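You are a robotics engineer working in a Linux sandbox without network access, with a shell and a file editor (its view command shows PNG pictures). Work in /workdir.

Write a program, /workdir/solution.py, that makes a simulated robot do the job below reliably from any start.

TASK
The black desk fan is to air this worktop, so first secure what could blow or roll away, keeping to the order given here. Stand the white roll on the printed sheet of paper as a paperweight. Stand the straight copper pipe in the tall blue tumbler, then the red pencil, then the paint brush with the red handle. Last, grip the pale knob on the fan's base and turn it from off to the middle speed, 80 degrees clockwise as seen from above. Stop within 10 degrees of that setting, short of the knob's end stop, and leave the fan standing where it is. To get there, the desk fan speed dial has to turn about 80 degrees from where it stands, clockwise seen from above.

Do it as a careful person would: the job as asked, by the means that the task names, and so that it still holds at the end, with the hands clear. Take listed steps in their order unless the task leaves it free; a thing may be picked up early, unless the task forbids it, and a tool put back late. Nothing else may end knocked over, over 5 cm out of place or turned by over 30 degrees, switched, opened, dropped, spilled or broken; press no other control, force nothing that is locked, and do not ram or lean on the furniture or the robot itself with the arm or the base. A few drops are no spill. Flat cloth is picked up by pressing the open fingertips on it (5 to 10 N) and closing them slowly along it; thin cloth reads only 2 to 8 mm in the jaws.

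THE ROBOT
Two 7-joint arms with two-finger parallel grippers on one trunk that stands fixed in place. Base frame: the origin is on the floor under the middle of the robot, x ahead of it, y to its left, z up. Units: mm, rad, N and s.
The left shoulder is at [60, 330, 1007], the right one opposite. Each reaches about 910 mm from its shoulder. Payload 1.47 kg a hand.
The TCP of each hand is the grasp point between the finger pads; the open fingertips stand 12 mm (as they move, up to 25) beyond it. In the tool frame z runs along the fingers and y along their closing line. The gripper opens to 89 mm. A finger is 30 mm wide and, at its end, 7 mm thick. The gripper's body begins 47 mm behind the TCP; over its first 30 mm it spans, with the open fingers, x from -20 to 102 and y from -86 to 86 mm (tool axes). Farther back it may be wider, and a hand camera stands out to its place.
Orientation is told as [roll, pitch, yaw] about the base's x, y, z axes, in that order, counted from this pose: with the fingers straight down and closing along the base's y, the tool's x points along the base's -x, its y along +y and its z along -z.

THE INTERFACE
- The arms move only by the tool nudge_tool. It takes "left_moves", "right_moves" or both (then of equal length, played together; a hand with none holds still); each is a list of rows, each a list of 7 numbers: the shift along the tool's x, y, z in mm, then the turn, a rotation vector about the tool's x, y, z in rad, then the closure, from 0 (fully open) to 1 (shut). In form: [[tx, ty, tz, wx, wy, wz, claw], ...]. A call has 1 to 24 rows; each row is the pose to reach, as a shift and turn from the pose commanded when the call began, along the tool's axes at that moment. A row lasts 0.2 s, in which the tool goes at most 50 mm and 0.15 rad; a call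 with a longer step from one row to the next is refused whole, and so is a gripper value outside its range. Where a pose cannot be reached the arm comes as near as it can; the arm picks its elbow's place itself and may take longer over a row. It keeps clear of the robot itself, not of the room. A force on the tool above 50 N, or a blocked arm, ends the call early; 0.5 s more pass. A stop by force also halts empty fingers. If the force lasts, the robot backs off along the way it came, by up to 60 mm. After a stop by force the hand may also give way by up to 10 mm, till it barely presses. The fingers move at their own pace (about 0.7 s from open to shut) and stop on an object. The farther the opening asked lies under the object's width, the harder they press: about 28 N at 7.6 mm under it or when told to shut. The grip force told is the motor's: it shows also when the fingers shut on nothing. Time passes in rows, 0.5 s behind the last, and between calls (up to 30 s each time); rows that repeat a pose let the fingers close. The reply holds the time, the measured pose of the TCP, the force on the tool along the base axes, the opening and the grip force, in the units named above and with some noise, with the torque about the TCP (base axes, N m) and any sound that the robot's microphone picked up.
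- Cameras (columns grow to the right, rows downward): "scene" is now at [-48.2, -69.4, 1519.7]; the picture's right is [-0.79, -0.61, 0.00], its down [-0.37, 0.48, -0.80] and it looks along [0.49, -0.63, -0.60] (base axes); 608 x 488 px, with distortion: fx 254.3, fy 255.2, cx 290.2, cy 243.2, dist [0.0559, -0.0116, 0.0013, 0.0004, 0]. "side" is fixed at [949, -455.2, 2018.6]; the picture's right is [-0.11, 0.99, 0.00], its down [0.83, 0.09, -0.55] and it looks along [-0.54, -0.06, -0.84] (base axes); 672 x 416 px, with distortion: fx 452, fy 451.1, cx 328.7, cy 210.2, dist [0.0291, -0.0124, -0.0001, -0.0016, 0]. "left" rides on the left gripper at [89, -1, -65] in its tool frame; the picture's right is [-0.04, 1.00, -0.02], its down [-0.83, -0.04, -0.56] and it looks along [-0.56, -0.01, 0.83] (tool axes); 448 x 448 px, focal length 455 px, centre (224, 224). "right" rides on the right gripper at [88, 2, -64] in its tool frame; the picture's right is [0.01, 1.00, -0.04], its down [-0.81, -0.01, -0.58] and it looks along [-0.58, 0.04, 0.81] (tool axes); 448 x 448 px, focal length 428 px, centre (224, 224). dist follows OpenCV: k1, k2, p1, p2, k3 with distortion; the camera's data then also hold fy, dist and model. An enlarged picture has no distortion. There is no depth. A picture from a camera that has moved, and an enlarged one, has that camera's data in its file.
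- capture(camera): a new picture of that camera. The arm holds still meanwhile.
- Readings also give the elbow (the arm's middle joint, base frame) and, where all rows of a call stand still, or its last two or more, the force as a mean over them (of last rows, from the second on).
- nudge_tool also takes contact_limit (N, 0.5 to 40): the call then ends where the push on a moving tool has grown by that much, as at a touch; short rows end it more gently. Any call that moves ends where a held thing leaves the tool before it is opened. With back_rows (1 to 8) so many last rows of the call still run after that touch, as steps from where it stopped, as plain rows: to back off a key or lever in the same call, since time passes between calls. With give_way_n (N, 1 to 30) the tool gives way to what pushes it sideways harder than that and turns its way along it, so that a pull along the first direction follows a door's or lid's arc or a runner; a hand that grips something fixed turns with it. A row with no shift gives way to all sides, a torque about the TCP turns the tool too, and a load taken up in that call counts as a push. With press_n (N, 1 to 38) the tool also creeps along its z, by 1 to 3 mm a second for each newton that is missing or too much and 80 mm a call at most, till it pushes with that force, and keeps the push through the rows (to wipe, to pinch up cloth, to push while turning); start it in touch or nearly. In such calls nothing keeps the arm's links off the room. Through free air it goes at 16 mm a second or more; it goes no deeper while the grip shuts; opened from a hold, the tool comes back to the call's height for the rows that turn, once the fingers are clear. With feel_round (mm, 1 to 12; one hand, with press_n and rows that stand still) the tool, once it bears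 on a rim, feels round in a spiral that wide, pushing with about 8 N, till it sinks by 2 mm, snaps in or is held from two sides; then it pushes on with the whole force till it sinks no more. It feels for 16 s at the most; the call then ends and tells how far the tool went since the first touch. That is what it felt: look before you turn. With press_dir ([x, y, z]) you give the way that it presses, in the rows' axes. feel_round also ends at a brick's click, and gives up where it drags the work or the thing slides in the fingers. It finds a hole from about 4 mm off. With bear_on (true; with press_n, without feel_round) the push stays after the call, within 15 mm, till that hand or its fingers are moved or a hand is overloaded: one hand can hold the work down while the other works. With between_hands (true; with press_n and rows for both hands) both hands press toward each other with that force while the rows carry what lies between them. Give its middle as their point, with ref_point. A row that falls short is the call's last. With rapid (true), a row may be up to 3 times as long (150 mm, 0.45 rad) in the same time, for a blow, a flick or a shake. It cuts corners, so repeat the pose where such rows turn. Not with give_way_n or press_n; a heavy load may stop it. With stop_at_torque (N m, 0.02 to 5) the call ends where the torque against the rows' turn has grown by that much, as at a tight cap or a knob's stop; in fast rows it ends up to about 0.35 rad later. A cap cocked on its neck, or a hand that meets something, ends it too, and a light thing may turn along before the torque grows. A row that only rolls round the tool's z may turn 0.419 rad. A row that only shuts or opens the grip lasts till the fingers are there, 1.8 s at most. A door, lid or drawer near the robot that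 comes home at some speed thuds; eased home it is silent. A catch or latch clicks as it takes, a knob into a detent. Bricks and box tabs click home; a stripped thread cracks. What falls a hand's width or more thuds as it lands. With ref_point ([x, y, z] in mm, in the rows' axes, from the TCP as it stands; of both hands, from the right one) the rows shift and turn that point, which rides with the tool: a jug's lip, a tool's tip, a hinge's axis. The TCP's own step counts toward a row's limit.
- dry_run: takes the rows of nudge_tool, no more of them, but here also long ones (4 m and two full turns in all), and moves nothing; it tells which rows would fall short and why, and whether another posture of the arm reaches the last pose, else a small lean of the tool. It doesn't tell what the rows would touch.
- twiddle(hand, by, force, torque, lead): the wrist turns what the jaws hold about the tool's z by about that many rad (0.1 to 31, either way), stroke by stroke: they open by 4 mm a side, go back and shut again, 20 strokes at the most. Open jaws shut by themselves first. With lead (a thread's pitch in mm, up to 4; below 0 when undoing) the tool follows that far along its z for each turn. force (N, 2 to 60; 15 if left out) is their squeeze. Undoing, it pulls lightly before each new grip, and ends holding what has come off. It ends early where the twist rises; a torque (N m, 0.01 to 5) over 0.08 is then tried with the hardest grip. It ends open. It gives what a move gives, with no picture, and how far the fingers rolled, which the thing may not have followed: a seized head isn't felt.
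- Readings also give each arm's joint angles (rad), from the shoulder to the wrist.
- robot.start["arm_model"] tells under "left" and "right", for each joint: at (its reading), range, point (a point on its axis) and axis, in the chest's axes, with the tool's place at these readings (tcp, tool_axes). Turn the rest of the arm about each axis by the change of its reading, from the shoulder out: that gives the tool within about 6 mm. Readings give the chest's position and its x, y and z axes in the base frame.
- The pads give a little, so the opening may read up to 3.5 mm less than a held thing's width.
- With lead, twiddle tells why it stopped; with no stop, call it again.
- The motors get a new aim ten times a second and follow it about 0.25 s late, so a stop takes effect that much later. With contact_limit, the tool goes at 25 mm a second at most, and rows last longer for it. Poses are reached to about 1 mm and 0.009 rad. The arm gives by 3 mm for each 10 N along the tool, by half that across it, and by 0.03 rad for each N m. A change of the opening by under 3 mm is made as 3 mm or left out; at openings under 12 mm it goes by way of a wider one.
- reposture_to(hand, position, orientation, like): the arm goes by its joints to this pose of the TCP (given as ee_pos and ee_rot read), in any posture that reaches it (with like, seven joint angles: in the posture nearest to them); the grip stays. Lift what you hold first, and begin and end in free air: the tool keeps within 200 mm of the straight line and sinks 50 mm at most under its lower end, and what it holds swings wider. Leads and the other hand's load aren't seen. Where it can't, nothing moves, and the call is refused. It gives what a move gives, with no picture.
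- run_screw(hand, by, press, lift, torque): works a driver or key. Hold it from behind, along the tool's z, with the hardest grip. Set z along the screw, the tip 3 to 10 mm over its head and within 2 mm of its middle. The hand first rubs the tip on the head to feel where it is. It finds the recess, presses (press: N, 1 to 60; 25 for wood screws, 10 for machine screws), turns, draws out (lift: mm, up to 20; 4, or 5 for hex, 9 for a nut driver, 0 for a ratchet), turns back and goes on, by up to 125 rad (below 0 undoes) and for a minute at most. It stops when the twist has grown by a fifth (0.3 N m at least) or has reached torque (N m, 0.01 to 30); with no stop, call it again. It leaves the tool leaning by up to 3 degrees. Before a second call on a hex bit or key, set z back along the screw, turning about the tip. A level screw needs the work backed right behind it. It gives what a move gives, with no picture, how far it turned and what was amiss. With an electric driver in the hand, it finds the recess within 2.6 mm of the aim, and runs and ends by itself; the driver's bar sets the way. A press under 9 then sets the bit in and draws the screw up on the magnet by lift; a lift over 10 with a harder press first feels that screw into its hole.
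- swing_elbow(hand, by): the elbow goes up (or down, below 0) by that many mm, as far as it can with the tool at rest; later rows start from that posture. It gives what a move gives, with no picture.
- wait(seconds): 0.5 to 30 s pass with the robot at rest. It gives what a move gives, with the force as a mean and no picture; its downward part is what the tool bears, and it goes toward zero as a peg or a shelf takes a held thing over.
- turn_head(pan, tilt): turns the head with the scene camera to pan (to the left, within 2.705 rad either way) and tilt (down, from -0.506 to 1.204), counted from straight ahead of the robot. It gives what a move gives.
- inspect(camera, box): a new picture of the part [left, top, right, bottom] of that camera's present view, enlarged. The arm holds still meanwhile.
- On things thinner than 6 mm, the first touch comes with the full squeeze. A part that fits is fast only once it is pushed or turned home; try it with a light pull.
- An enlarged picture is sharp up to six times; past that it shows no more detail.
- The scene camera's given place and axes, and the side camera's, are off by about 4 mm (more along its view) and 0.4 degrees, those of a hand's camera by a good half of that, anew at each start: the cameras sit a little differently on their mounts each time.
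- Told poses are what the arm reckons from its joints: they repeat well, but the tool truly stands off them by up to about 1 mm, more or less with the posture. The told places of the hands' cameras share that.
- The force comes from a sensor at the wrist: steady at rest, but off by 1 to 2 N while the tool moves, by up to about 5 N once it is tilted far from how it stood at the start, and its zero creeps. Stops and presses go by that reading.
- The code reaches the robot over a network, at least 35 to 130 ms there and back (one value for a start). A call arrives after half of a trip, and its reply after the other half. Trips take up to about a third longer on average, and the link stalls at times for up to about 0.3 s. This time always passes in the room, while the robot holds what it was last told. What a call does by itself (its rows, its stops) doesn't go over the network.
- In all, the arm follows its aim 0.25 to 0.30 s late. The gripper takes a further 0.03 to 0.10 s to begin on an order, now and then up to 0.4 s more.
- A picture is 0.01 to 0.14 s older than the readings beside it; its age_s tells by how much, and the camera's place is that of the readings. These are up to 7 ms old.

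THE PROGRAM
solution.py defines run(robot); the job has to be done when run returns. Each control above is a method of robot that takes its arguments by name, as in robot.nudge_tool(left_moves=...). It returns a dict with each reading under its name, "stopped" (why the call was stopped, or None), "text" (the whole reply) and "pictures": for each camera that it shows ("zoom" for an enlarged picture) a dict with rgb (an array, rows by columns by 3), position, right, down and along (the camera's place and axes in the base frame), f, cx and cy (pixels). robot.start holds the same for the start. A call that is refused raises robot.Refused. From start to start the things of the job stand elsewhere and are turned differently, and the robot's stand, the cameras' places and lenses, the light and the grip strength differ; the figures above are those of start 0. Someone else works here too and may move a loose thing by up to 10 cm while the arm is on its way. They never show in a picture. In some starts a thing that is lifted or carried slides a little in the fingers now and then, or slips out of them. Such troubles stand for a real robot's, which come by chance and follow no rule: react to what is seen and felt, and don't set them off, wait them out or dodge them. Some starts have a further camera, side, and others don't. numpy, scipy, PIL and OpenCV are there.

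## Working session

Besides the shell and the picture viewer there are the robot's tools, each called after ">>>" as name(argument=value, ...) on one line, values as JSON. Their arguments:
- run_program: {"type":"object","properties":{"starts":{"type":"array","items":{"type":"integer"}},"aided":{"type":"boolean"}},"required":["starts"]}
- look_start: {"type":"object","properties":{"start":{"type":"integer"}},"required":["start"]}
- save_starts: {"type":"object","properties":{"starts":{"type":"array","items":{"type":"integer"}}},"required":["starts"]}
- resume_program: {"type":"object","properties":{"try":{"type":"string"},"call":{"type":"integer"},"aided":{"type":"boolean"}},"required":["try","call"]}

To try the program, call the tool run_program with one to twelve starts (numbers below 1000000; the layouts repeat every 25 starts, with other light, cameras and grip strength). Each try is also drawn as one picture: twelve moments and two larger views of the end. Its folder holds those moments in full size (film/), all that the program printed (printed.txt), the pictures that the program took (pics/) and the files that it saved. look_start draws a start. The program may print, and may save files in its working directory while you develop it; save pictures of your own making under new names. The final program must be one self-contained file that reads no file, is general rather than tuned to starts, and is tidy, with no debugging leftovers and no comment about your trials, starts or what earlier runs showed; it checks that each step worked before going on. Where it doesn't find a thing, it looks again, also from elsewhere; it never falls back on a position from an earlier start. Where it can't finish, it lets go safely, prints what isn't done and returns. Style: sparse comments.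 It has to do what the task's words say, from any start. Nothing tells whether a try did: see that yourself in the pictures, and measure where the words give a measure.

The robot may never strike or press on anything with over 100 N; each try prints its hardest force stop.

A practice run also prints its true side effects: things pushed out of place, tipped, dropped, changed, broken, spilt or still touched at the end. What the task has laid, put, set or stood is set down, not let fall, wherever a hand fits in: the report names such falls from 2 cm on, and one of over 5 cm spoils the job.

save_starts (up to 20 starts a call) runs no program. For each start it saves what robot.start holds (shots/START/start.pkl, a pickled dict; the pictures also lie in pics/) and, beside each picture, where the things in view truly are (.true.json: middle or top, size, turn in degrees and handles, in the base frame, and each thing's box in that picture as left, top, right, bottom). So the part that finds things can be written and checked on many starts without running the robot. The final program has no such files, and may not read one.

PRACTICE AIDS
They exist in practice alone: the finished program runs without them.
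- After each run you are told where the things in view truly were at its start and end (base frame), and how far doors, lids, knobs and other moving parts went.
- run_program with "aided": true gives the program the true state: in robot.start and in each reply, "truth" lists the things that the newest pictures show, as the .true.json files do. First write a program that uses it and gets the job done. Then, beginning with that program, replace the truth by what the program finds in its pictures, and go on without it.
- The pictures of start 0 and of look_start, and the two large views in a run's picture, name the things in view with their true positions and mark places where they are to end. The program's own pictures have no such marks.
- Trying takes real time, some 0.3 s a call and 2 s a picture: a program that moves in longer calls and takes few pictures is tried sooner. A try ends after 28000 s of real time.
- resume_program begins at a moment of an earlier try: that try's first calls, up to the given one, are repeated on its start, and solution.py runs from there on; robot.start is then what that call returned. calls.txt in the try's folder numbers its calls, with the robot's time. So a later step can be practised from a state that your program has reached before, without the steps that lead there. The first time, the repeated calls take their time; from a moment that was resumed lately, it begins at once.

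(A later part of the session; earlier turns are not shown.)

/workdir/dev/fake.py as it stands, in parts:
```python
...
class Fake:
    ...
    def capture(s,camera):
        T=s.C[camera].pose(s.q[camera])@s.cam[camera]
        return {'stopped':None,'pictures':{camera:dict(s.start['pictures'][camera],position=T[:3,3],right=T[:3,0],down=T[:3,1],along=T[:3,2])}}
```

View /tmp/m.png

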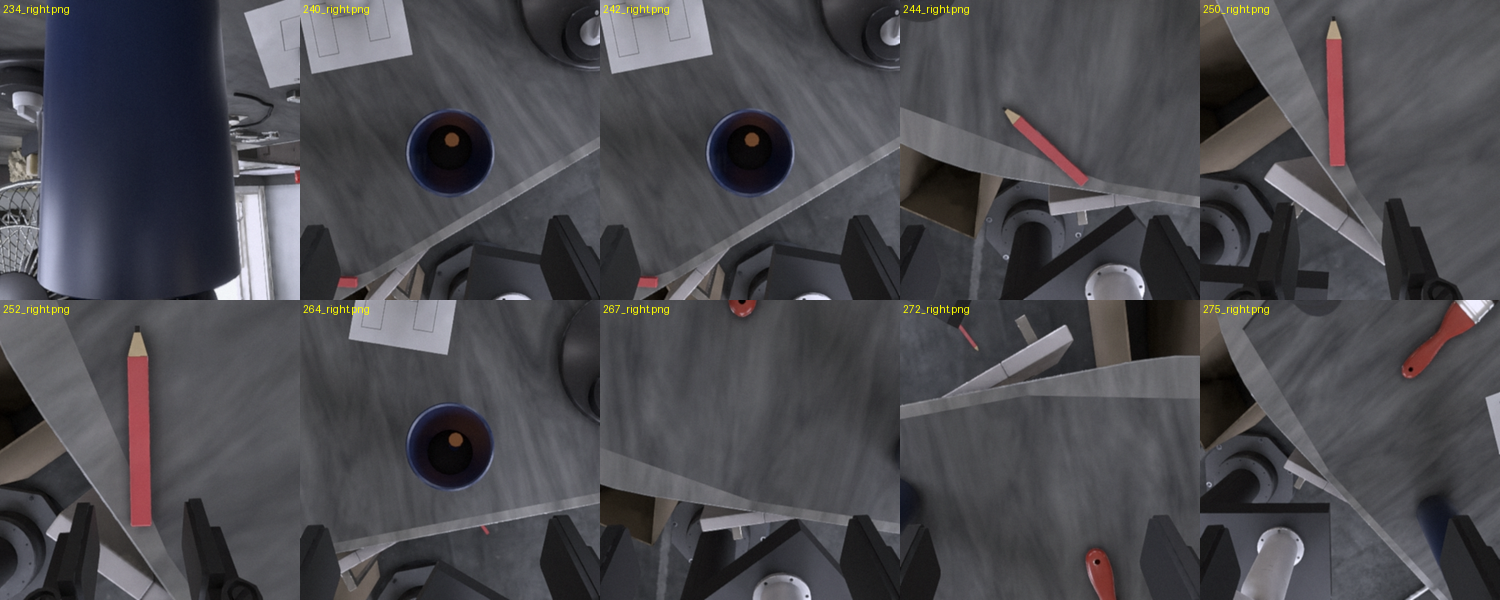

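```bash
cd /workdir && cat src/d_motion.py
```

```text
# ---------------------------------------------------------------- moving an arm

PARKED = np.array([0, -0.35, 0, 0.6, 0, 1.2, 0])
JOINT_WEIGHTS = np.array([1, 1, 0.7, 0.7, 0.4, 0.4, 0.2])
# Clearances go in fives: links from the room, hand from things, hand over the worktop, arm from itself, from the rest.
AMPLE_ROOM = np.array([100.0, 30, 2, 6, 30])
TRAVEL_ROOM = np.array([45.0, 25, 25, 5, 25])
LINK_MARGIN = 14.0
UNSEEN_TOP = 1440.0
UNCHARTED_HEIGHT = 250.0
TOUCH = 4.0
EMPTY_GAP = 4.0


class Picture:
    def __init__(self, data):
        self.rgb, self.f = np.asarray(data["rgb"], np.uint8), data["f"]
        self.eye = np.asarray(data["position"], float)
        self.axes = turn(turn_vector(np.c_[data["right"], data["down"], data["along"]]))
        self.lens = np.array([[self.f, 0, data["cx"] - 0.5], [0, self.f, data["cy"] - 0.5], [0, 0, 1]])
        self.shape = self.rgb.shape[:2]
        self.hidden = np.zeros(self.shape, np.uint8)
        self.grey = None

    def pixels(self):
        return np.indices(self.shape)[::-1].reshape(2, -1).T

    def depth(self, points):
        return (points - self.eye) @ self.axes[:, 2]

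    def project(self, points):
        seen = (points - self.eye) @ self.axes @ self.lens.T
        return seen[..., :2] / np.maximum(seen[..., 2:], 1)

    def shows(self, points, border=0):
        pixels = self.project(points)
        inside = (pixels >= border) & (pixels < np.array(self.shape[::-1]) - 1 - border)
        return inside.all(-1) & (self.depth(points) > 20)

    def rays(self, pixels):
        return np.c_[pixels, np.ones(len(pixels))] @ np.linalg.inv(self.lens).T @ self.axes.T

    def on_level(self, pixels, level):
        rays = self.rays(pixels)
        return self.eye + rays * (level - self.eye[2]) / np.minimum(rays[:, 2:], -1e-3)

    def cover(self, points):
        hull = cv2.convexHull(np.round(self.project(points) * 8).astype(np.int32))
        return cv2.fillConvexPoly(np.zeros(self.shape, np.uint8), hull, 1, shift=3)

    def hide(self, centres, radii):
        shell = unit([d for d in product((-1, 0, 1), repeat=3) if any(d)])
        for centre, radius in zip(centres, radii):
            if self.depth(centre) > radius + 25:
                self.hidden |= self.cover(centre + shell * radius * 1.15)

    def balance(self, world):
        """Take the worktop's grey from this picture, if enough of it shows."""
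        points = self.on_level(self.pixels()[::97], world.level)
        sights = self.eye + np.linspace(0, 1, 40)[:, None, None] * (points - self.eye)
        bare = (world.spare(points) > 5) & (world.distance(sights).min(0) > 10) & (self.hidden.ravel()[::97] == 0)
        if bare.mean() > 0.06:
            self.grey = np.median(self.rgb.reshape(-1, 3)[::97][bare], 0).astype(np.float32) + 0.1
        return bare.mean() > 0.06


class Body:
    def __init__(self, robot):
        self.robot, self.readings, self.rng = robot, dict(robot.start), np.random.default_rng(0)
        chains = [Chain(robot.start, side) for side in SIDES]
        self.world = World([chain.shoulder for chain in chains])
        self.arms = [Arm(self, side, chain) for side, chain in zip(SIDES, chains)]
        self.wariness = 1.0

    def call(self, control, **arguments):
        try:
            reply = getattr(self.robot, control)(**arguments)
        except self.robot.Refused as refusal:
            raise Refusal(f"{control} was refused: {refusal}") from None
        self.readings.update(reply)
        return reply

    def approach(self, ways, gap, skip=(), extras=0.0):
        """Bring an arm to the last pose of the cheapest way; returns the arm and that way's index."""
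        options = []
        for arm, own in ways.items():
            costs, postures = arm.track(own, gap, skip)
            options += [(cost, arm, k, postures[k]) for k, cost in enumerate(costs + extras) if np.isfinite(cost)]
        for _, arm, k, posture in sorted(options, key=lambda option: option[0])[:9:4]:
            with suppress(NoWay):
                arm.go(posture, gap)
                return arm, k
        raise NoWay("no arm gets there")


def joint_distance(a, b):
    return norm((a - b) * JOINT_WEIGHTS)


class Router:
    """Joins two postures by straight ways of the joints. A load stays low and over the worktop, within the leeway."""

    def __init__(self, arm, goal, leeway, caution):
        self.arm, self.world, self.ends = arm, arm.world, np.array([arm.q, goal])
        room = self.room(self.ends)
        self.end_room, self.midway_room = np.minimum(room - 1.5, 0.7 * caution * room), caution * TRAVEL_ROOM
        self.most_stray = self.strays(self.ends).max(0) + leeway

    def room(self, q):
        return self.arm.room(q, self.arm.gap, self.arm.load, other_q=None)

    def strays(self, q):
        """For each posture, how far the load is toward the worktop's edge and up."""
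        if not self.arm.load:
            return np.zeros((len(q), 2))
        middle = (self.arm.chain.pose(q) @ np.r_[self.arm.load.middle, 1])[:, :3]
        return np.maximum(np.c_[-self.world.inland(middle), middle[:, 2] - self.world.level], [-90, 0])

    def fits(self, q):
        """Away from the way's ends, more clearance is wanted."""
        wanted = (self.end_room + 0.6 * self.midway_room * joint_distance(q[:, None], self.ends)[..., None]).min(1)
        roomy = self.room(q) >= np.minimum(wanted, self.midway_room)
        return roomy.all(1) & (self.strays(q) <= self.most_stray).all(1)

    def clear(self, a, b):
        q = np.linspace(a, b, int(np.abs(a - b).max() / 0.035) + 2)
        return self.fits(q[::6]).all() and self.fits(q).all()

    def extend(self, paths, via):
        for k in sorted({0, np.argmin([joint_distance(path[-1], via) for path in paths])}):
            if self.clear(paths[k][-1], via):
                paths.append(paths[k] + [via])
                return True
        return False

    def shorten(self, path):
        if len(path) == 1:
            return []
        k = next(k for k in reversed(range(len(path))) if k == 1 or self.clear(path[0], path[k]))
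        return [path[k]] + self.shorten(path[k:])

    def vias(self):
        """Postures to try: those by which the arm came, then random ones."""
        chain, rng = self.arm.chain, self.arm.rng
        yield from reversed(self.arm.trail)
        for spread in (0.15, 0.3, 0.6, 0.2, 1.0, 0.4):
            vias = rng.dirichlet([0.7, 0.7, 2 * spread], 300) @ [*self.ends, PARKED] + rng.normal(0, spread, (300, 7))
            vias = np.clip(vias, chain.low + 0.15, chain.high - 0.15)
            vias = vias[self.fits(vias) & (vias[:, 3] > 0.55)]
            yield from vias[np.argsort(joint_distance(vias[:, None], self.ends).sum(1))][:80]

    def route(self):
        start, goal = self.ends
        if self.clear(start, goal):
            return [goal]
        out, back = [[start]], [[goal]]
        for via in self.vias():
            if self.extend(out, via) & self.extend(back, via):
                return self.shorten(out[-1] + back[-1][-2::-1])
        return []


class Arm:
    def __init__(self, body, side, chain):
        self.body, self.world, self.rng, self.side, self.chain = body, body.world, body.rng, side, chain
        picture = Picture(body.readings["pictures"][side])
        self.camera = np.linalg.inv(self.pose) @ pose_of(picture.eye, picture.axes)
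        self.frame = picture.shape
        self.mount_error = None
        self.grey = np.full(3, 85, np.float32)
        self.closure = 0.0
        self.load = None
        self.trail = []

    def reading(self, name):
        return np.array(self.body.readings[f"{self.side}_{name}"], float)

    @property
    def q(self):
        return self.reading("joint angles")

    @property
    def gap(self):
        return float(self.reading("finger_gap"))

    @property
    def pose(self):
        axes = Rotation.from_euler("xyz", self.reading("ee_rot")).as_matrix() @ FINGERS_DOWN
        return pose_of(self.reading("ee_pos"), axes)

    @property
    def carried(self):
        """The load in the base frame."""
        return replace(self.load, pose=self.pose @ self.load.pose)

    @property
    def other(self):
        return next(arm for arm in self.body.arms if arm is not self)

    def balls(self, q=None):
        centres, radii = self.chain.balls(np.atleast_2d(self.q if q is None else q), hand_balls(self.gap, self.camera))
        return centres[0], radii

    def room(self, q, gap, load=None, skip=(), other_q=PARKED):
        """For each posture, the five clearances beyond the safety margins. The hand may touch the skipped things."""
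        hand = hand_balls(gap, self.camera)
        centres, radii = self.chain.balls(q, hand if load is None else np.r_[hand, load.balls()])
        links, padded, margin = len(ARM_BALLS), radii.copy(), LINK_MARGIN * (1 + self.body.wariness) / 2
        padded[:links] += margin
        padded[links:links + len(hand) - FINGER_BALLS] += 4
        if self.world.level is None:
            over = beside = np.maximum(centres[..., 2] - UNSEEN_TOP, self.world.by_trunk(centres)) - padded
        else:
            over = centres[..., 2] - self.world.level - padded + 2
            beside = np.c_[self.world.distance(centres[:, :links]),
                           self.world.distance(centres[:, links:], skip)] - padded
            beside[:, ELBOW_BALLS] -= margin
            uncharted = np.maximum(over - UNCHARTED_HEIGHT * self.body.wariness, self.world.charted(centres) - radii)
            beside = np.minimum(beside, uncharted)

        def gaps(a, b):
            return ball_gaps(centres[:, a], radii[a], centres[:, b], radii[b])

        rest = np.r_[np.column_stack(self.other.balls(other_q)), TRUNK_BALLS]
        return np.c_[np.minimum(beside[:, 3:links].min(1), over[:, 7:links].min(1)),
                     beside[:, links:].min(1),
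                     over[:, links:].min(1),
                     np.minimum(gaps(slice(18, None), slice(0, 8)), gaps(slice(links, None), slice(8, 17))) - 5,
                     ball_gaps(centres, radii, rest[:, :3], rest[:, 3]) - 15]

    def track(self, ways, gap, skip=(), tries=10):
        """For each series of tool poses: its cost (inf if it can't be followed) and the posture at its last pose."""
        ways = np.asarray(ways)
        costs, postures = np.full(len(ways), np.inf), np.zeros((len(ways), 7))
        wrists = ways[:, 0, :3, 3] - 247 * ways[:, 0, :3, 2]
        index = np.repeat(np.flatnonzero(norm(wrists - self.chain.shoulder) < 722), tries)
        q = self.chain.guesses(ways[index, 0], self.rng)
        q[::tries] = self.q
        room, strain = np.ones(len(q)), np.zeros(len(q))
        for k in range(ways.shape[1]):
            onward, reached = self.chain.solve(q, ways[index, k], 8 if k else 30)
            stride = np.abs(onward - q).max(1) * (k > 0)
            good = reached & (stride < 0.6)
            if not good.any():
                return costs, postures
            room[good] = np.minimum(room[good], (self.room(onward[good], gap, None, skip) / AMPLE_ROOM).min(1))
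            strain = np.maximum(strain, self.chain.strain(onward) + 3 * stride ** 2)
            index, q, room, strain = [each[good & (room >= 0)] for each in (index, onward, room, strain)]
        efforts = strain + 2 * (1 - room) ** 3 + 0.15 * joint_distance(q, self.q)
        for k in np.argsort(-efforts):
            costs[index[k]], postures[index[k]] = efforts[k], q[k]
        return costs, postures

    def reposture(self, goal, splits=3):
        pose = self.chain.pose(goal)
        try:
            reply = self.body.call("reposture_to", hand=self.side, position=pose[:3, 3].tolist(),
                                   orientation=roll_pitch_yaw(pose[:3, :3]), like=goal.tolist())
        except Refusal:
            if not splits:
                raise NoWay("the arm finds no way") from None
            for leg in ((self.q + goal) / 2, goal):
                self.reposture(leg, splits - 1)
            return
        if reply["stopped"]:
            raise Trouble(f"the arm was stopped: {reply['stopped']}")
        if norm(self.balls()[0] - self.balls(goal)[0]).max() > 45:
            raise NoWay("the arm took another posture than planned")

    def swing(self, goal):
        """Go straight by the joints. The arm may stray within a leg, so legs are short where there is little room."""
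        q = np.linspace(self.q, goal, 101)[1:]
        room = self.room(q, self.gap, self.load)[:, :2].min(1)
        legs = np.cumsum(joint_distance(self.q, q[0]) / np.interp(room, [0, 100], [0.1, 0.35]))
        for k in np.searchsorted(legs, np.linspace(0, legs[-1], int(legs[-1]) + 2)[1:]):
            self.reposture(q[k])

    def travel(self, goal):
        for leeway, caution in [(45, 1), (150, 0.8)] * bool(self.load) + [(np.inf, 1), (np.inf, 0.75), (np.inf, 0.5)]:
            route = Router(self, goal, leeway, caution).route()
            self.trail = (self.trail + route)[-30:]
            for q in route:
                self.swing(q)
            if route:
                return
        raise NoWay("no clear way for the arm")

    def park(self):
        if norm(self.pose[:3, 3] - self.chain.pose(PARKED)[:3, 3]) > 20:
            self.travel(PARKED)

    def go(self, goal, gap):
        """Empty jaws close before the way, but open only at its end, where there is room for that."""
        self.other.park()
        if not self.load and gap < self.gap - 3:
            self.jaws(gap)
        self.travel(goal)
        if not self.load and gap > self.gap + 3:
            self.jaws(gap)

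    def rise(self):
        """Draw the arm up over its shoulder before anything has been seen."""
        raised = PARKED.copy()
        raised[0], raised[6] = self.chain.sense * bearing(self.pose[:3, 3] - self.chain.shoulder), 0.8 * self.q[6]
        self.swing(raised)
        self.swing(PARKED)

    def follow(self, poses, **options):
        """Pass through the poses, one row each; tells why the arm stopped early."""
        for first in range(0, len(poses), 24):
            part = np.array(poses[first:first + 24])
            rows = [[*map(float, step[:3, 3]), *map(float, turn_vector(step[:3, :3])), self.closure]
                    for step in np.linalg.inv(self.pose) @ part]
            stopped = self.body.call("nudge_tool", **{f"{self.side}_moves": rows}, **options)["stopped"]
            if stopped or norm(self.pose[:3, 3] - part[-1, :3, 3]) > 8:
                return stopped or "it fell short"
        return None

    def line(self, *goals, pace=25.0, **options):
        poses = [self.pose]
        for goal in goals:
            steps = max(norm((goal - poses[-1])[:3, 3]) / pace, angle_between(poses[-1], goal) / 0.1)
            poses += between(poses[-1], goal, int(steps) + 1)
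        return self.follow(poses[1:], **options)

    def move(self, *goals, **options):
        stopped = self.line(*goals, **options)
        if stopped:
            raise Trouble(f"the hand was stopped: {stopped}")

    def feel(self, *goals, pace=5.0):
        return self.line(*goals, pace=pace, contact_limit=TOUCH)

    def lower(self, goal, doubt):
        """Sink till something is touched, slowly near the goal; tells how far over it the hand stopped."""
        if not self.feel(shifted(goal, doubt * UP)):
            self.feel(shifted(goal, -doubt * UP), pace=1.2)
        return self.pose[2, 3] - goal[2, 3]

    @contextmanager
    def leaving_by(self, *poses):
        try:
            yield
        finally:
            self.line(*poses, pace=15)

    def jaws(self, gap):
        self.closure = float(np.clip(1 - gap / FULL_GAP, 0, 1))
        self.body.call("nudge_tool", **{f"{self.side}_moves": [[0, 0, 0, 0, 0, 0, self.closure]] * 3})

    def forget_load(self):
        """The load is gone from the hand: expect it on the worktop below."""
        thing, self.load = self.carried, None
        below = [*thing.middle[:2], self.world.level]
        if thing.fallen:
            self.world.things[thing.name] = thing.at(below, bearing(thing.pose[:3, 2])).on_side()
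        else:
            self.world.things[thing.name] = thing.at(below, thing.yaw)

    def check_load(self):
        if self.gap < EMPTY_GAP:
            raise Trouble(f"the {self.load.name} slipped out of the fingers")

    def picture(self, zoom=1):
        if zoom == 1:
            data = self.body.call("capture", camera=self.side)["pictures"][self.side]
        else:
            box = [int(size * (1 + sign / zoom) / 2) for sign in (-1, 1) for size in self.frame[::-1]]
            data = self.body.call("inspect", camera=self.side, box=box)["pictures"]["zoom"]
        picture = Picture(data)
        if self.mount_error is not None:
            picture.eye = picture.eye + picture.axes[:, :2] @ self.mount_error
        for arm in self.body.arms:
            picture.hide(*arm.balls())
        picture.hide(TRUNK_BALLS[:, :3], TRUNK_BALLS[:, 3])
        finger = np.array(list(product((-18, 18), (-1.5, 9), (2.5, -40)))) + [0, self.gap / 2, tip_length(self.gap)]
        for sign in (-1, 1):
            picture.hidden |= picture.cover(apply(self.pose, finger * [1, sign, 1]))
        if self.load:
            picture.hidden |= picture.cover(apply(self.pose, self.load.corners()))
        picture.grey = self.grey
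        if self.world.worktop and picture.balance(self.world):
            self.grey = picture.grey
        return picture

    def aim(self, camera):
        return camera @ np.linalg.inv(self.camera)
```

```bash
cd /workdir && sed -n 195,240p runs/057_start556/calls.txt; grep -n "def mouth_view" -A45 src/f_vision.py; cat dev/x_log.py
```

```text
195 284.8 s reposture_to
196 286.5 s reposture_to
197 287.9 s reposture_to
198 289.3 s reposture_to
199 294.8 s nudge_tool
200 296.7 s nudge_tool
201 296.8 s capture
202 298.4 s nudge_tool
203 301.5 s nudge_tool
204 304.0 s reposture_to
205 306.2 s reposture_to
206 307.9 s nudge_tool
207 308.1 s capture
208 309.8 s reposture_to
209 309.9 s capture
210 312.2 s reposture_to
211 312.4 s capture
212 317.0 s nudge_tool
213 318.4 s reposture_to
214 319.9 s reposture_to
215 321.3 s reposture_to
216 321.5 s capture
217 322.8 s nudge_tool
218 322.9 s capture
219 325.9 s nudge_tool
220 328.3 s nudge_tool
221 329.1 s nudge_tool
222 330.8 s nudge_tool
223 332.3 s nudge_tool
224 334.9 s reposture_to
225 336.1 s nudge_tool
226 338.5 s reposture_to
227 339.6 s reposture_to
228 342.2 s nudge_tool
229 342.4 s capture
230 344.9 s reposture_to
231 346.0 s reposture_to
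232 346.1 s capture
233 349.2 s reposture_to
234 351.1 s reposture_to
235 352.9 s reposture_to
236 353.1 s capture
237 355.7 s reposture_to
238 357.8 s reposture_to
239 357.9 s capture
240 360.5 s reposture_to
206:def mouth_view(picture, tumbler):
207-    colours = inside_colours(picture, tumbler, MOUTH, 3)
208-    return colours - colours.mean()
209-
210-
211-def floor_clutter(picture, tumbler):
212-    """How surely something covers each point of the tumbler's floor, which looks dark grey where it is bare."""
213-    colours = inside_colours(picture, tumbler, FLOOR, 1.5)
214-    oddness = norm(colours - colours.mean(1, keepdims=True)) + np.maximum(0, colours.mean(1) + 0.8)
215-    return np.clip((oddness - np.percentile(oddness, 15)) / 0.1 - 0.3, 0, 1)
216-
217-
218-def shows_more(before, after):
219-    """Whether the later view of the mouth has colours that were not at or near their place before."""
220-    changes = np.where(norm(MOUTH[:, None] - MOUTH) < 0.085, norm(after[:, None] - before), np.inf).min(1)
221-    return np.percentile(changes, 95) > 0.25
222-
223-
224-def knob_outline(picture, knob):
225-    ring = heading(np.linspace(0, 2 * np.pi, 40))
226-    drum = np.r_[0.5 * ring, 0.475 * ring + 0.42 * UP] * knob.size[0]
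227-    ridge = np.array(list(product((-0.46, 0.46), (-0.12, 0.12), (0.42, 0.81)))) * knob.size[0]
228-    return picture.cover(apply(knob.pose, drum)) | picture.cover(apply(knob.pose, ridge))
229-
230-
231-def edge_flux(picture, blur):
232-    """Summed over a patch, this gives how much of the patch's outline runs along an edge from dark to pale."""
233-    down, right = slopes(picture, blur, 0.4)
234-    return -np.float32(np.gradient(down, axis=0) + np.gradient(right, axis=1))
235-
236-
237-def fit_knob(picture, fan):
238-    per_mm = picture.f / picture.depth(fan.foot)
239-
240-    def match(flux, scale, twist):
241-        scaled = replace(fan, size=fan.size * scale).at(fan.foot, fan.yaw + twist)
242-        knob = knob_of(scaled)
243-        outline = knob_outline(picture, knob)
244-        left, top, width, height = cv2.boundingRect(outline)
245-        if not width:
246-            return -np.inf, fan
247-        scores = cv2.matchTemplate(flux, np.float32(outline[top:top + height, left:left + width]), cv2.TM_CCORR)
248-        _, score, _, corner = cv2.minMaxLoc(scores)
249-        foot = picture.on_level([picture.project(knob.foot) + corner - [left, top]], knob.foot[2])[0]
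250-        return score / (1.6 * (width + height)), scaled.at([*foot[:2], fan.foot[2]], scaled.yaw)
251-
import pickle, traceback, time
LOG=[]; TRUTH={}; TEXT=[]
np.set_printoptions(precision=1,suppress=True,linewidth=200)
def note(*a): TEXT.append(' '.join(str(x) for x in a))
def stack(): return '>'.join(f.name for f in traceback.extract_stack()[:-2] if f.filename==stack.__code__.co_filename and f.name not in('run','wrapper','picture','call','line','follow','_run','<lambda>','attempt','persist','weigh_sheet_down','stand_in_tumbler','get_ready','try_seat','__exit__','set_knob','approach','go','travel'))
_picture=Arm.picture
def picture(self,zoom=1):
    p=_picture(self,zoom); rd=self.body.readings
    LOG.append((self.side,dict({k:v for k,v in rd.items() if k not in('pictures','arm_model')},tag=CUR[0]+' '+stack().replace('>spot','').split('>')[-1]),dict(rd['pictures'][self.side if zoom==1 else 'zoom'],position=p.eye),p.hidden))
    note('   PIC',len(LOG)-1,self.side,LOG[-1][1]['tag']); return p
Arm.picture=picture
_call=Body.call
def call(self,control,**a):
    try: r=_call(self,control,**a)
    except Trouble as e: note('   REFUSED',stack(),str(e)[:150]); raise
    TRUTH.update({t['name']:t for t in r.get('truth',[])}); N[0]+=1
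    CALLS.append((N[0],control,{s:(r.get(s+'_joint angles'),r.get(s+'_finger_gap')) for s in SIDES},[(x.side,x.load.name,x.load.pose,x.load.size) for x in self.arms if x.load],a.get('like')))
    if control not in('capture','inspect'):
        s=a.get('hand') or ('left' if 'left_moves' in a else 'right'); A=np.array
        note(f"  {N[0]} t{r['t']}",control[:5],s[0],stack(),A(r[s+'_ee_pos']),'F',A(r[s+'_force']),'M',np.round(r[s+'_moment'],2).tolist(),'g',r[s+'_finger_gap'],('STOP '+str(r['stopped'])[:90]) if r['stopped'] else '',r.get('heard') or '')
    return r
Body.call=call
CUR=['']; N=[0]; CALLS=[]
def traced(name,show=lambda a,r:''):
    f=globals()[name]
    def wrapper(*a,**k):
        names=[x for x in a if isinstance(x,str)]; old=CUR[0]
        if names: CUR[0]=names[0]
        t=time.process_time()
        try: r=f(*a,**k)
        except Exception as e: note('!!',name,names,type(e).__name__,e); raise
        finally: CUR[0]=old
        note('==',name,names,show(a,r),f'cpu{time.process_time()-t:.0f}'); return r
    globals()[name]=wrapper
def sh_thing(t): return f'{t.foot} yaw {np.degrees(t.yaw):.0f} {t.size} {"LYING top %.0f"%np.degrees(bearing(t.pose[:3,2])) if t.fallen else ""}'
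traced('find',lambda a,r:sh_thing(r))
traced('plan_pick',lambda a,p:f"{p.arm.side} tilt {np.degrees(np.arccos(-p.grip.pose[2,2])):.0f} {'u' if p.grip.pose[2,0]>0 else 'd'} along {p.grip.point[0]:.0f} {p.grip.point[2]:.0f} skew {p.grip.skew:.1f} open {p.grip.opening:.0f} cost {p.cost:.1f} {'RELAY' if p.relay is not None else ''}")
traced('feel_level',lambda a,r:a[0].world.level)
traced('survey',lambda a,r:f'{a[0].world.level} '+' | '.join(n+' '+sh_thing(t) for n,t in a[0].world.things.items()))
traced('insert',lambda a,r:r); traced('grasp'); traced('set_down'); traced('stroke',lambda a,r:f'{np.degrees(a[1]):.1f}'); traced('free_hands')
_travel=Arm.travel
def travel(self,goal):
    try: return _travel(self,goal)
    except NoWay as e: note('   NOWAY',e); raise
Arm.travel=travel
_route=Router.route
def route(self):
    r=_route(self)
    if r and self.midway_room[1]<24: note('   CAUTION',self.midway_room[1]/25,len(r))
    return r
Router.route=route
_spot=spot
def spot(arm,name,close=True):
    p,f=_spot(arm,name,close); TEXT[-1]+=f" {'' if close else 'wide'} el{np.degrees(np.arcsin(-p.axes[2,2])):.0f} "+str([round(float(x.misfit),1) for x in f[:3]]); return p,f
_differ=shows_more
def shows_more(a,b): note('== differ',np.round(np.percentile(np.where(norm(MOUTH[:, None] - MOUTH) < 0.085, norm(b[:, None] - a), np.inf).min(1),95),2)); return _differ(a,b)
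_share=shown_share
def shown_share(p,t,**k):
    r=_share(p,t,**k)
    if t.size[2]>0: note('== share',t.name,round(float(r),2))
    return r
traced('calibrate',lambda a,r:f'{a[0].side} {a[0].mount_error}')
_persist=Job.persist
def persist(self,step):
    def wrapper():
        try: return step()
        except Exception as e: note('TROUBLE',type(e).__name__,e,'' if isinstance(e,Trouble) else traceback.format_exc()); WORLDS.append((N[0],plain(self.world))); raise
    return _persist(self,wrapper)
Job.persist=persist; WORLDS=[]
def plain(w): return w.level,{n:(t.pose.copy(),t.size.copy()) for n,t in w.things.items()}
def run(robot):
    job=Job(robot)
    try: job.run()
    except Exception: note(traceback.format_exc()); raise
    finally:
        WORLDS.append((N[0],plain(job.world)))
        pickle.dump((dict(robot.start),LOG,WORLDS,CALLS),open('log.pkl','wb')); open('log.txt','w').write('\n'.join(TEXT)+'\n')
```

```bash
cd /workdir && cat src/g_plan.py
```

```text
# ---------------------------------------------------------------- choosing grips and places

PAD = np.array([[x, 0, -z] for x in np.linspace(-15, 15, 31) for z in range(37)], float)
HOVER = 55.0
RELAY_COST = 2.5
CARRY_COST = 0.003
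ON_SIDE_COST = 2.0
FALL_COST = 0.05
# Where along a rod it may be gripped and how wide it is there, as shares of its size, and the cost.
PLAIN_GRIPS = [(along, 1, 0) for along in (-0.38, -0.2, 0, 0.2, 0.38)]
BRUSH_GRIPS = [(-0.3, 1, 0), (-0.19, 1, 0), (-0.42, 1, 2), (0.12, 0.4, 0), (0.36, 0.6, 1)]
# From the surest grips to those for tight or far spots: skew and lean in degrees, the jaws' play, how short they stop.
ROD_STYLES = [(0, 0, 26, 0), (0, 0, 13, 0), (18, 0, 14, 0), (35, 0, 16, 0),
              (0, 11, 14, 0), (50, 0, 18, 0), (18, 11, 14, 0), (35, 11, 16, 0)]
ROLL_STYLES = ROD_STYLES[:3] + [(0, 0, 12, short) for short in (10, 18, 26)]
# How far off the tumbler's axis a rod's lower end is put, as a share of its width, and its outward lean in degrees.
SEATING = {"pipe": (0.06, 8.5), "pencil": (0.17, 4.5), "brush": (0.19, -4.5)}


@dataclass
class Grip:
    """The tool's pose and the gripped point in the thing's frame. Jaws set on skewed or leaning turn it into line."""
    pose: np.ndarray
    point: np.ndarray
    width: float
    cost: float
    opening: float = FULL_GAP
    skew: float = 0.0
    lean: float = 0.0

    def swung(self, pose, share=1.0):
        return turned_about(pose, apply(pose, self.point), UP * self.skew * share)

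    def on(self, pose):
        tool = self.swung(pose) @ self.pose
        tool = turned_about(tool, apply(pose, self.point), self.lean * np.cross(UP, tool[:3, 1]))
        return shifted(tool, self.width / 2 * abs(self.lean) * UP)

    def sagged(self, angle):
        """The grip after the thing's long end has sunk between the pads."""
        return replace(self, pose=turned_about(self.pose, self.point, angle * unit(np.cross(UP, self.point))))


@dataclass
class Pick:
    arm: Arm
    thing: Thing
    grip: Grip
    posture: np.ndarray
    cost: float
    relay: np.ndarray = None


@dataclass
class Seat:
    """Where a rod is let go: the tool's pose and the rod's lower end, in the tumbler's frame."""
    tumbler: Thing
    pose: np.ndarray
    end: np.ndarray


def span(width, skew):
    return (width + 22 * abs(np.sin(skew))) / np.cos(skew)


def opening_for(thing, skew=0.0, play=26.0):
    return min(FULL_GAP, span(thing.size[1], skew) + play)


def release_gap(rod):
    return rod.size[1] + (20 if rod.name == "brush" else 6)


def lowest_corner(axes, gap):
    return ((PAD + tip_length(gap) * UP) @ axes[2]).min() - gap / 2 * abs(axes[2, 1])


def low_grip(axes, width, height):
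    """The pose in which the pads just reach the ground and bear on a low thing at the origin."""
    pad, lowest = (PAD + tip_length(width) * UP) @ axes.T, lowest_corner(axes, width)
    x, y, _ = pad[pad[:, 2] < lowest + height].mean(0)
    return pose_of([-x, -y, -lowest], axes)


def end_for_end(roll):
    return pose_of(roll.size * UP, turn([np.pi, 0, 0]))


def roll_grips(roll, short):
    """Grips near its top. A fallen roll may also be taken by its foot, to be laid the other way round."""
    _, width, height = roll.size
    point, ends = (height - 24) * UP, [np.eye(4)] + [end_for_end(roll)] * roll.fallen
    azimuths = range(-30, 31, 10) if roll.fallen else range(0, 360, 15)
    tilts = range(30, 91, 15) if roll.fallen else (0, 20, 40, 50, 60, 70, 80)
    for end, azimuth, tilt, camera_up in product(ends, azimuths, tilts, (False, True)):
        axes = tool_axes(rad(azimuth), rad(tilt), camera_up)
        cost = (azimuth / 25 if roll.fallen else tilt / 80) ** 2
        pose = pose_of(point - 5 * axes[:, 2] - short * heading(rad(azimuth)), axes)
        yield Grip(end @ pose, apply(end, point), width, cost)


def rod_grips(rod):
    length, width, height = rod.size
    places = BRUSH_GRIPS if rod.name == "brush" else PLAIN_GRIPS
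    for (along, across, cost), tilt, camera_up in product(places, range(-60, 61, 15), (False, True)):
        point = np.array([along * length, 0, 0])
        pose = low_grip(tool_axes(0.0, rad(tilt), camera_up), across * width, height)
        yield Grip(shifted(pose, point), point, across * width, cost + (tilt / 60) ** 4)


def grips_for(world, thing, style):
    """The grips in that style that fit the jaws, have not failed twice and do not swing the thing against another."""
    skew, lean, play, short = *rad(style[:2]), *style[2:]
    opening, shares = opening_for(thing, skew, play), np.linspace(0, 1, 6 if skew else 1)
    square = rod_grips(thing) if thing.name in RODS else roll_grips(thing, short)
    for grip, skewed, leaning in product(square, {skew, -skew}, {lean, -lean}):
        grip = replace(grip, opening=opening, skew=skewed, lean=leaning)
        tool = grip.on(thing.pose)
        failures = sum(norm((tool - pose)[:3, 3]) < 20 and angle_between(tool, pose) < 0.3 for pose in world.foiled)
        grip.cost += 4 * failures + 30 * (skew * np.arccos(np.clip(-tool[2, 2], -1, 1))) ** 2
        swing = [replace(thing, pose=grip.swung(thing.pose, share)).balls() for share in shares]
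        room = [(world.distance(balls[:, :3], [thing.name]) - balls[:, 3]).min() for balls in swing]
        if span(grip.width, skew) < FULL_GAP - 4 and failures < 2 and min(room) >= min(room[0], 3):
            yield grip


def pick_way(goal):
    """From the grip up along the pads, then back to where the hand's camera sees the place."""
    up = unit(UP - goal[2, 1] * goal[:3, 1])
    return [goal] + [shifted(goal, HOVER * up - back * goal[:3, 2]) for back in (0, 25, 50, 75)]


def placing_way(goal):
    """Covers the empty hand's way out, and ends over the place."""
    way = pick_way(goal)
    return way[::-1] + way[1:2]


def pick_costs(arm, thing, poses, grips):
    ways = [pick_way(grip.on(pose)) for pose in poses for grip in grips]
    costs, postures = arm.track(ways, grips[0].opening, [thing.name], tries=8)
    costs = costs.reshape(len(poses), -1) + [grip.cost for grip in grips]
    return costs, postures.reshape(len(poses), -1, 7)


def sheet_places(world, roll):
    offsets = np.array([[0, 0, 0], [-25, 0, 0], [25, 0, 0], [-50, 0, 0], [50, 0, 0], [0, -20, 0], [0, 20, 0]])
    feet = apply(world.things["sheet"].pose, offsets)
    costs = norm(offsets) / 12 + np.maximum(0, roll.size[0] / 2 + 8 - world.distance(feet, ["roll"]))
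    return [pose_of(foot, turn(UP * yaw)) for foot in feet for yaw in rad(range(0, 360, 30))], np.repeat(costs, 12)


def spare_places(body, thing):
    """Poses in which the thing can be put down, and their costs; in some of them a fallen roll stays on its side."""
    world, places = body.world, []
    for room in (28, 15, 5):
        spots = world.spots(room + 10, [thing.name])
        spots = spots[world.reach(spots) < 800]
        if len(spots) and len(places) < 30:
            laid = [thing.at(spot, body.rng.uniform(0, 2 * np.pi)) for spot in body.rng.choice(spots, 400)]
            laid = [other.on_side() if thing.fallen and k % 3 else other for k, other in enumerate(laid)]
            places += [other.pose for other in laid if world.spare(other.footprint(), [thing.name]).min() > room]
    return places[:90], np.array([CARRY_COST * norm(place[:3, 3] - thing.foot) for place in places[:90]])


def seat_for(arm, rod, grip, side):
    """The deepest seat toward that side at which the hand stays clear of the tumbler. The brush goes handle first."""
    tumbler, (off_axis, lean) = arm.world.things["tumbler"], SEATING[rod.name]
    side = side * [1, 0.6 if rod.name == "brush" else 1, 0]
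    offset, flip = off_axis * tumbler.size[1] * side, turn(UP * np.pi * (rod.name != "brush" and grip.point[0] > 0))
    upright = pose_of(offset, turn(rad(lean) * np.cross(UP, side)) @ turn([0, np.pi / 2, 0]))
    tool = upright @ pose_of(-rod.size * [1, 0, 1] / 2, flip) @ grip.pose
    balls, heights = hand_balls(release_gap(rod), arm.camera), np.arange(tumbler.size[2] + 80, 9, -2.0)
    centres = tumbler.foot + apply(tool, balls[:, :3]) + heights[:, None, None] * UP
    clear = (tumbler.distance(centres) - balls[:, 3]).min(1) > 3
    lift = heights[max(np.cumprod(clear).sum() - 1, 0)] * UP
    return Seat(tumbler, shifted(tool, lift), offset + lift)


def seats_for(arm, rod, grip):
    return [seat_for(arm, rod, grip, side) for side in np.r_[heading(rad(range(0, 360, 45))), np.zeros((1, 3))]]


def highest_release(rod, tumbler):
    """With its lower end no higher than this, the rod's middle lies well under the rim."""
    return tumbler.size[2] - rod.size[0] / 2 - 15


def seat_cost(seat, rod, tumbler):
    return FALL_COST * seat.end[2] if seat.end[2] < highest_release(rod, tumbler) else np.inf


def seat_way(seat, yaw):
    """From the seat up, over to the tumbler's axis, and out of its mouth."""
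    rim = seat.tumbler.size[2]
    ends = [*np.linspace(seat.end, [*seat.end[:2], rim - 38], 3), (rim - 15) * UP, (rim + 30) * UP]
    return [pose_of(seat.tumbler.foot, turn(UP * yaw)) @ shifted(seat.pose, end - seat.end) for end in ends]


def goal_cost(arm, thing, grip):
    if thing.name == "roll":
        places, costs = sheet_places(arm.world, thing)
        ways = [pick_way(place @ grip.pose) for place in places]
        return (arm.track(ways, FULL_GAP, ["roll"], tries=8)[0] + costs).min()
    tumbler = arm.world.things["tumbler"]
    seat = seat_for(arm, thing, grip, heading(np.pi))
    camera_up = seat.pose[2, 0] > 0
    cost = seat_cost(seat, thing, tumbler) + 0.7 * camera_up
    if np.isinf(cost):
        return cost
    ways = [seat_way(seat, yaw) for yaw in rad(range(0, 360, 20))]
    return cost + arm.track(ways, release_gap(thing), [thing.name, "tumbler"], tries=8)[0].min()


def goal_costs(arm, thing, grips):
    """Grips that differ only by a turn about the upright share their cost."""
    keys = [tuple(np.round([*grip.pose[2], *grip.pose[:3, 3] @ grip.pose[:3, [0, 2]]], 2)) for grip in grips]
    costs = {key: goal_cost(arm, thing, grip) for key, grip in dict(zip(keys, grips)).items()}
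    return np.array([costs[key] for key in keys])


def best_pick(body, thing, grips):
    """The grip that gets the thing to its goal, or else to a place from where another one does."""
    picking = {arm: [part[0] for part in pick_costs(arm, thing, [thing.pose], grips)] for arm in body.arms}
    ending = {arm: goal_costs(arm, thing, grips) for arm in body.arms}
    picks = [Pick(arm, thing, grip, posture, cost) for arm in body.arms
             for grip, posture, cost in zip(grips, picking[arm][1], picking[arm][0] + ending[arm])]
    best = min(picks, key=lambda pick: pick.cost)
    own = np.array([grip.cost for grip in grips])
    square = [replace(grip, skew=0.0, lean=0.0, opening=opening_for(thing)) for grip in grips]
    places, carrying = spare_places(body, thing)
    if not places or best.cost < min((costs + own).min() for costs in ending.values()) + RELAY_COST:
        return best
    onward = np.full(len(places), np.inf)
    for arm in body.arms:
        chosen = np.argsort(ending[arm] + own)[:5]
        costs = pick_costs(arm, thing, places, [square[k] for k in chosen])[0]
        onward = np.minimum(onward, (costs + ending[arm][chosen]).min(1))
    onward += carrying + [ON_SIDE_COST * (1 - place[2, 2]) for place in places]
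    for arm in body.arms:
        chosen = np.argsort(picking[arm][0])[:4]
        costs = pick_costs(arm, thing, places, [square[k] for k in chosen])[0] + picking[arm][0][chosen]
        costs = costs / 2 + onward[:, None] + RELAY_COST
        place, k = np.unravel_index(np.argmin(costs), costs.shape)
        if costs[place, k] < best.cost:
            best = Pick(arm, thing, grips[chosen[k]], picking[arm][1][chosen[k]], costs[place, k], places[place])
    return best


def plan_pick(body, thing):
    """The best pick in the surest style that has one. At worst, a fallen roll is stood on its top."""
    either_way = [thing] + [replace(thing, pose=thing.pose @ end_for_end(thing))] * thing.fallen
    for same, style in product(either_way, ROD_STYLES if thing.name in RODS else ROLL_STYLES):
        grips = list(grips_for(body.world, same, style))
        if grips and np.isfinite((pick := best_pick(body, same, grips)).cost):
            return pick
    raise NoWay(f"no arm can take the {thing.name} to its place")


def off_knob(pose):
    return shifted(pose, 10 * UP - 50 * pose[:3, 2])


def knob_ways(knob, angle, first_azimuth):
    """Ways back from the end of a clockwise stroke to its start, each with a step away at both ends."""
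    width, _, height = knob.size
    ways = []
    for tilt, camera_up, azimuth in product(range(45, 86, 10), (False, True), range(first_azimuth, 360, 10)):
        grip = shifted(low_grip(tool_axes(rad(azimuth), rad(tilt), camera_up), width, height / 2), knob.foot + 3 * UP)
        arc = [turned_about(grip, knob.foot, -UP * part) for part in np.linspace(angle, 0, 7)]
        ways.append([off_knob(arc[0]), *arc, off_knob(grip)])
    return ways
```

```bash
cd /workdir && cat > solution.py <<'E'
def run(robot):
    s=robot.start
    print({k:s[k] for k in('t','stopped','right_ee_pos','right_ee_rot','right_finger_gap','right_joint angles')})
    print([(t['name'],t.get('middle')) for t in robot.capture(camera='scene').get('truth',[]) if 'pencil' in t['name']])
    print([(t['name'],t.get('middle')) for t in robot.capture(camera='right').get('truth',[]) if 'pencil' in t['name']])
E
sed -n 185,222p src/f_vision.py; ls dev; cat dev/reb.py; ls -d runs/*start{306,406,431,456,506,531} 2>/dev/null
```

```text
        mask, fit = filled_mask(picture, name), {"sheet": fit_sheet, "tumbler": fit_cylinder, "roll": fit_roll}[name]
        if name == "sheet" and "roll" in world.things and picture.shows(world.things["roll"].middle):
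            behind = cv2.dilate(picture.cover(world.things["roll"].corners()), disc(5 * per_mm))
            mask, fit = mask & (1 - behind), partial(fit_sheet, behind=behind)
        mask = cv2.morphologyEx(mask, cv2.MORPH_OPEN, disc(7 * per_mm))
    found = []
    for pixels, whole in blobs(picture, mask):
        if picture.rays(pixels)[:, 2].max() < -0.15:
            thing, misfit = fit(picture, name, pixels, world.level)
            if world.inland(thing.foot) > -120 and world.reach(thing.foot) < 1020:
                misfit = max(misfit, (np.abs(thing.size - usual) / (0.12 * usual + 5)).max())
                found.append(Sighting(thing, misfit + (0 if whole else 1)))
    return sorted(found, key=lambda sighting: sighting.misfit)


def inside_colours(picture, tumbler, grid, blur):
    columns, rows = picture.project(tumbler.foot + grid * tumbler.size).T
    shades = np.log(cv2.GaussianBlur(picture.rgb.astype(np.float32), (0, 0), blur) / picture.grey + 0.1)
    return np.array([ndimage.map_coordinates(shades[..., k], [rows, columns], order=1) for k in range(3)]).T


def mouth_view(picture, tumbler):
    colours = inside_colours(picture, tumbler, MOUTH, 3)
    return colours - colours.mean()


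def floor_clutter(picture, tumbler):
    """How surely something covers each point of the tumbler's floor, which looks dark grey where it is bare."""
    colours = inside_colours(picture, tumbler, FLOOR, 1.5)
    oddness = norm(colours - colours.mean(1, keepdims=True)) + np.maximum(0, colours.mean(1) + 0.8)
    return np.clip((oddness - np.percentile(oddness, 15)) / 0.1 - 0.3, 0, 1)


def shows_more(before, after):
    """Whether the later view of the mouth has colours that were not at or near their place before."""
    changes = np.where(norm(MOUTH[:, None] - MOUTH) < 0.085, norm(after[:, None] - before), np.inf).min(1)
    return np.percentile(changes, 95) > 0.25

__pycache__
build.sh
cache.py
common.py
crop.py
ed.py
fake.py
ins.py
kin.py
lg.sh
mos.py
moves.py
par.sh
pk.py
plain.py
reb.py
show.py
snap.py
sol.py
sol_old.py
src_023
summ.py
t1.py
t10.py
t11.py
t12.py
t13.py
t14.py
t15.py
t16.py
t17.py
t18.py
t19.py
t2.py
t20.py
t21.py
t22.py
t23.py
t24.py
t25.py
t26.py
t3.py
t30.py
t31.py
t32.py
t33.py
t34.py
t35.py
t36.py
t37.py
t38.py
t39.py
t4.py
t40.py
t41.py
t42.py
t43.py
t44.py
t45.py
t46.py
t47.py
t48.py
t49.py
t5.py
t50.py
t51.py
t52.py
t53.py
t54.py
t6.py
t60.py
t61.py
t7.py
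t70.py
t71.py
t72.py
t73.py
t74.py
t75.py
t76.py
t8.py
t9.py
tr.sh
x_drop.py
x_first.py
x_flip.py
x_lean.py
x_log.py
x_one.py
x_phys.py
x_r.py
x_reach.py
x_res513.py
x_res519.py
x_survey.py
x_tip.py
# rebuild(run) -> Body on a Fake robot with the run's world
from fake import *
def rebuild(run,k=-1):
    D=pickle.load(open(f'/workdir/runs/{run}/log.pkl','rb')); st,P,T=survey_log(f'/workdir/runs/{run}/log.pkl'); c=f'/tmp/w_{run}.pkl'
    if os.path.exists(c): w=pickle.load(open(c,'rb'))
    else:
        n=sum('survey' in p.rd['tag'] for p in P)
        w=World([Chain(st,k).shoulder for k in SIDES]); TT=[P[k:k+3] for k in range(0,n,3)]; recognise(w,TT[:4],chart(w,TT[:4])); (chart(w,TT),w.worktop.discount(w.things.values())) if len(TT)>4 else 0; pickle.dump(w,open(c,'wb'))
    r=Fake(st); r.q={k:PARKED.copy() for k in SIDES}; body=Body(r); body.world.__dict__.update(w.__dict__); body.readings.update(r.state())
    body.first=dict(w.things); w=body.world; lv,th=D[2][k][1]
    for t in body.first.values(): t.pose=shifted(t.pose,(lv-w.level)*UP)
    w.level=lv; grey={}
    for p in P: p.grey=grey.get(p.side,np.full(3,85,np.float32)); p.balance(w); grey[p.side]=p.grey; p.tag=p.rd['tag']
    w.things={n:Thing(n,*v) for n,v in th.items()}; body.D=D
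    return body,P
runs/017_start306
runs/024_start406
runs/034_start406
runs/037_start431
runs/039_start456
runs/040_start506
runs/044_start506
runs/045_start506
runs/055_start531
```

>>> resume_program(try="057_start556", call=224, aided=true)

```text
start 556: the program ran to its end; ended at 335 s after 2 calls; force stops 0; side effects: pencil on the floor; picture: runs/058_start556/film.png
truly, at the start (base frame, mm): masking film roll middle [692.0, -634.0, 970.0], turned -61.0 degrees; delivery note middle [447.0, -887.0, 922.0], its own corners [[481.0, -759.0, 922.0], [338.0, -813.0, 922.0], [413.0, -1015.0, 922.0], [556.0, -962.0, 922.0]], 100% lying open; copper pipe offcut middle [397.0, -577.0, 929.0], turned -53.0 degrees; tall tumbler middle [260.0, -686.0, 1015.0], turned 4.0 degrees; carpenters pencil middle [428.0, -453.0, 926.0], turned 7.0 degrees; paint brush middle [604.0, -694.0, 931.0], turned -43.0 degrees; desk fan speed dial middle [96.0, -872.0, 971.0], turned to 0.0 degrees (shut 0.0, open 120.0); desk fan vanes middle [94.0, -902.0, 1195.0], turned to 0.0 degrees (shut 0.0, open 180.0); desk fan middle [92.0, -944.0, 1127.0], turned 177.0 degrees
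truly, at the end (base frame, mm): masking film roll middle [447.0, -888.0, 971.0], turned 174.0 degrees; delivery note middle [447.0, -887.0, 922.0], its own corners [[480.0, -759.0, 922.0], [337.0, -813.0, 922.0], [413.0, -1015.0, 922.0], [556.0, -962.0, 922.0]], 100% lying open; copper pipe offcut middle [259.0, -698.0, 988.0], turned 88.0 degrees; tall tumbler middle [260.0, -686.0, 1015.0], turned 4.0 degrees; carpenters pencil middle [-10.0, -487.0, 7.0], turned -33.0 degrees; paint brush middle [604.0, -694.0, 931.0], turned -43.0 degrees; desk fan speed dial middle [96.0, -872.0, 971.0], turned to 0.0 degrees (shut 0.0, open 120.0); drink shaker lid middle [655.0, -469.0, 1125.0], turned 141.0 degrees; drink shaker middle [655.0, -469.0, 1008.0], turned 141.0 degrees
truly, parts that move: desk fan speed dial turns from 0 (shut) to 120 (open) degrees: 0 at the start, 0 to 0 on the way, 0 at the end; desk fan vanes turns from 0 (shut) to 180 (open) degrees: 0 at the start, 0 to 0 on the way, 0 at the end
{'t': 334.9, 'stopped': 'stopped (right hand): the held thing left the tool; the commanded pose is now the measured one', 'right_ee_pos': [353.4, -509.7, 1092.9], 'right_ee_rot': [-0.064, 0.402, 2.781], 'right_finger_gap': 0.0, 'right_joint angles': [-1.143, -0.819, 0.319, 2.424, 0.52, 1.216, -0.648]}
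[('carpenters pencil', None)]
[('carpenters pencil', None)]
```

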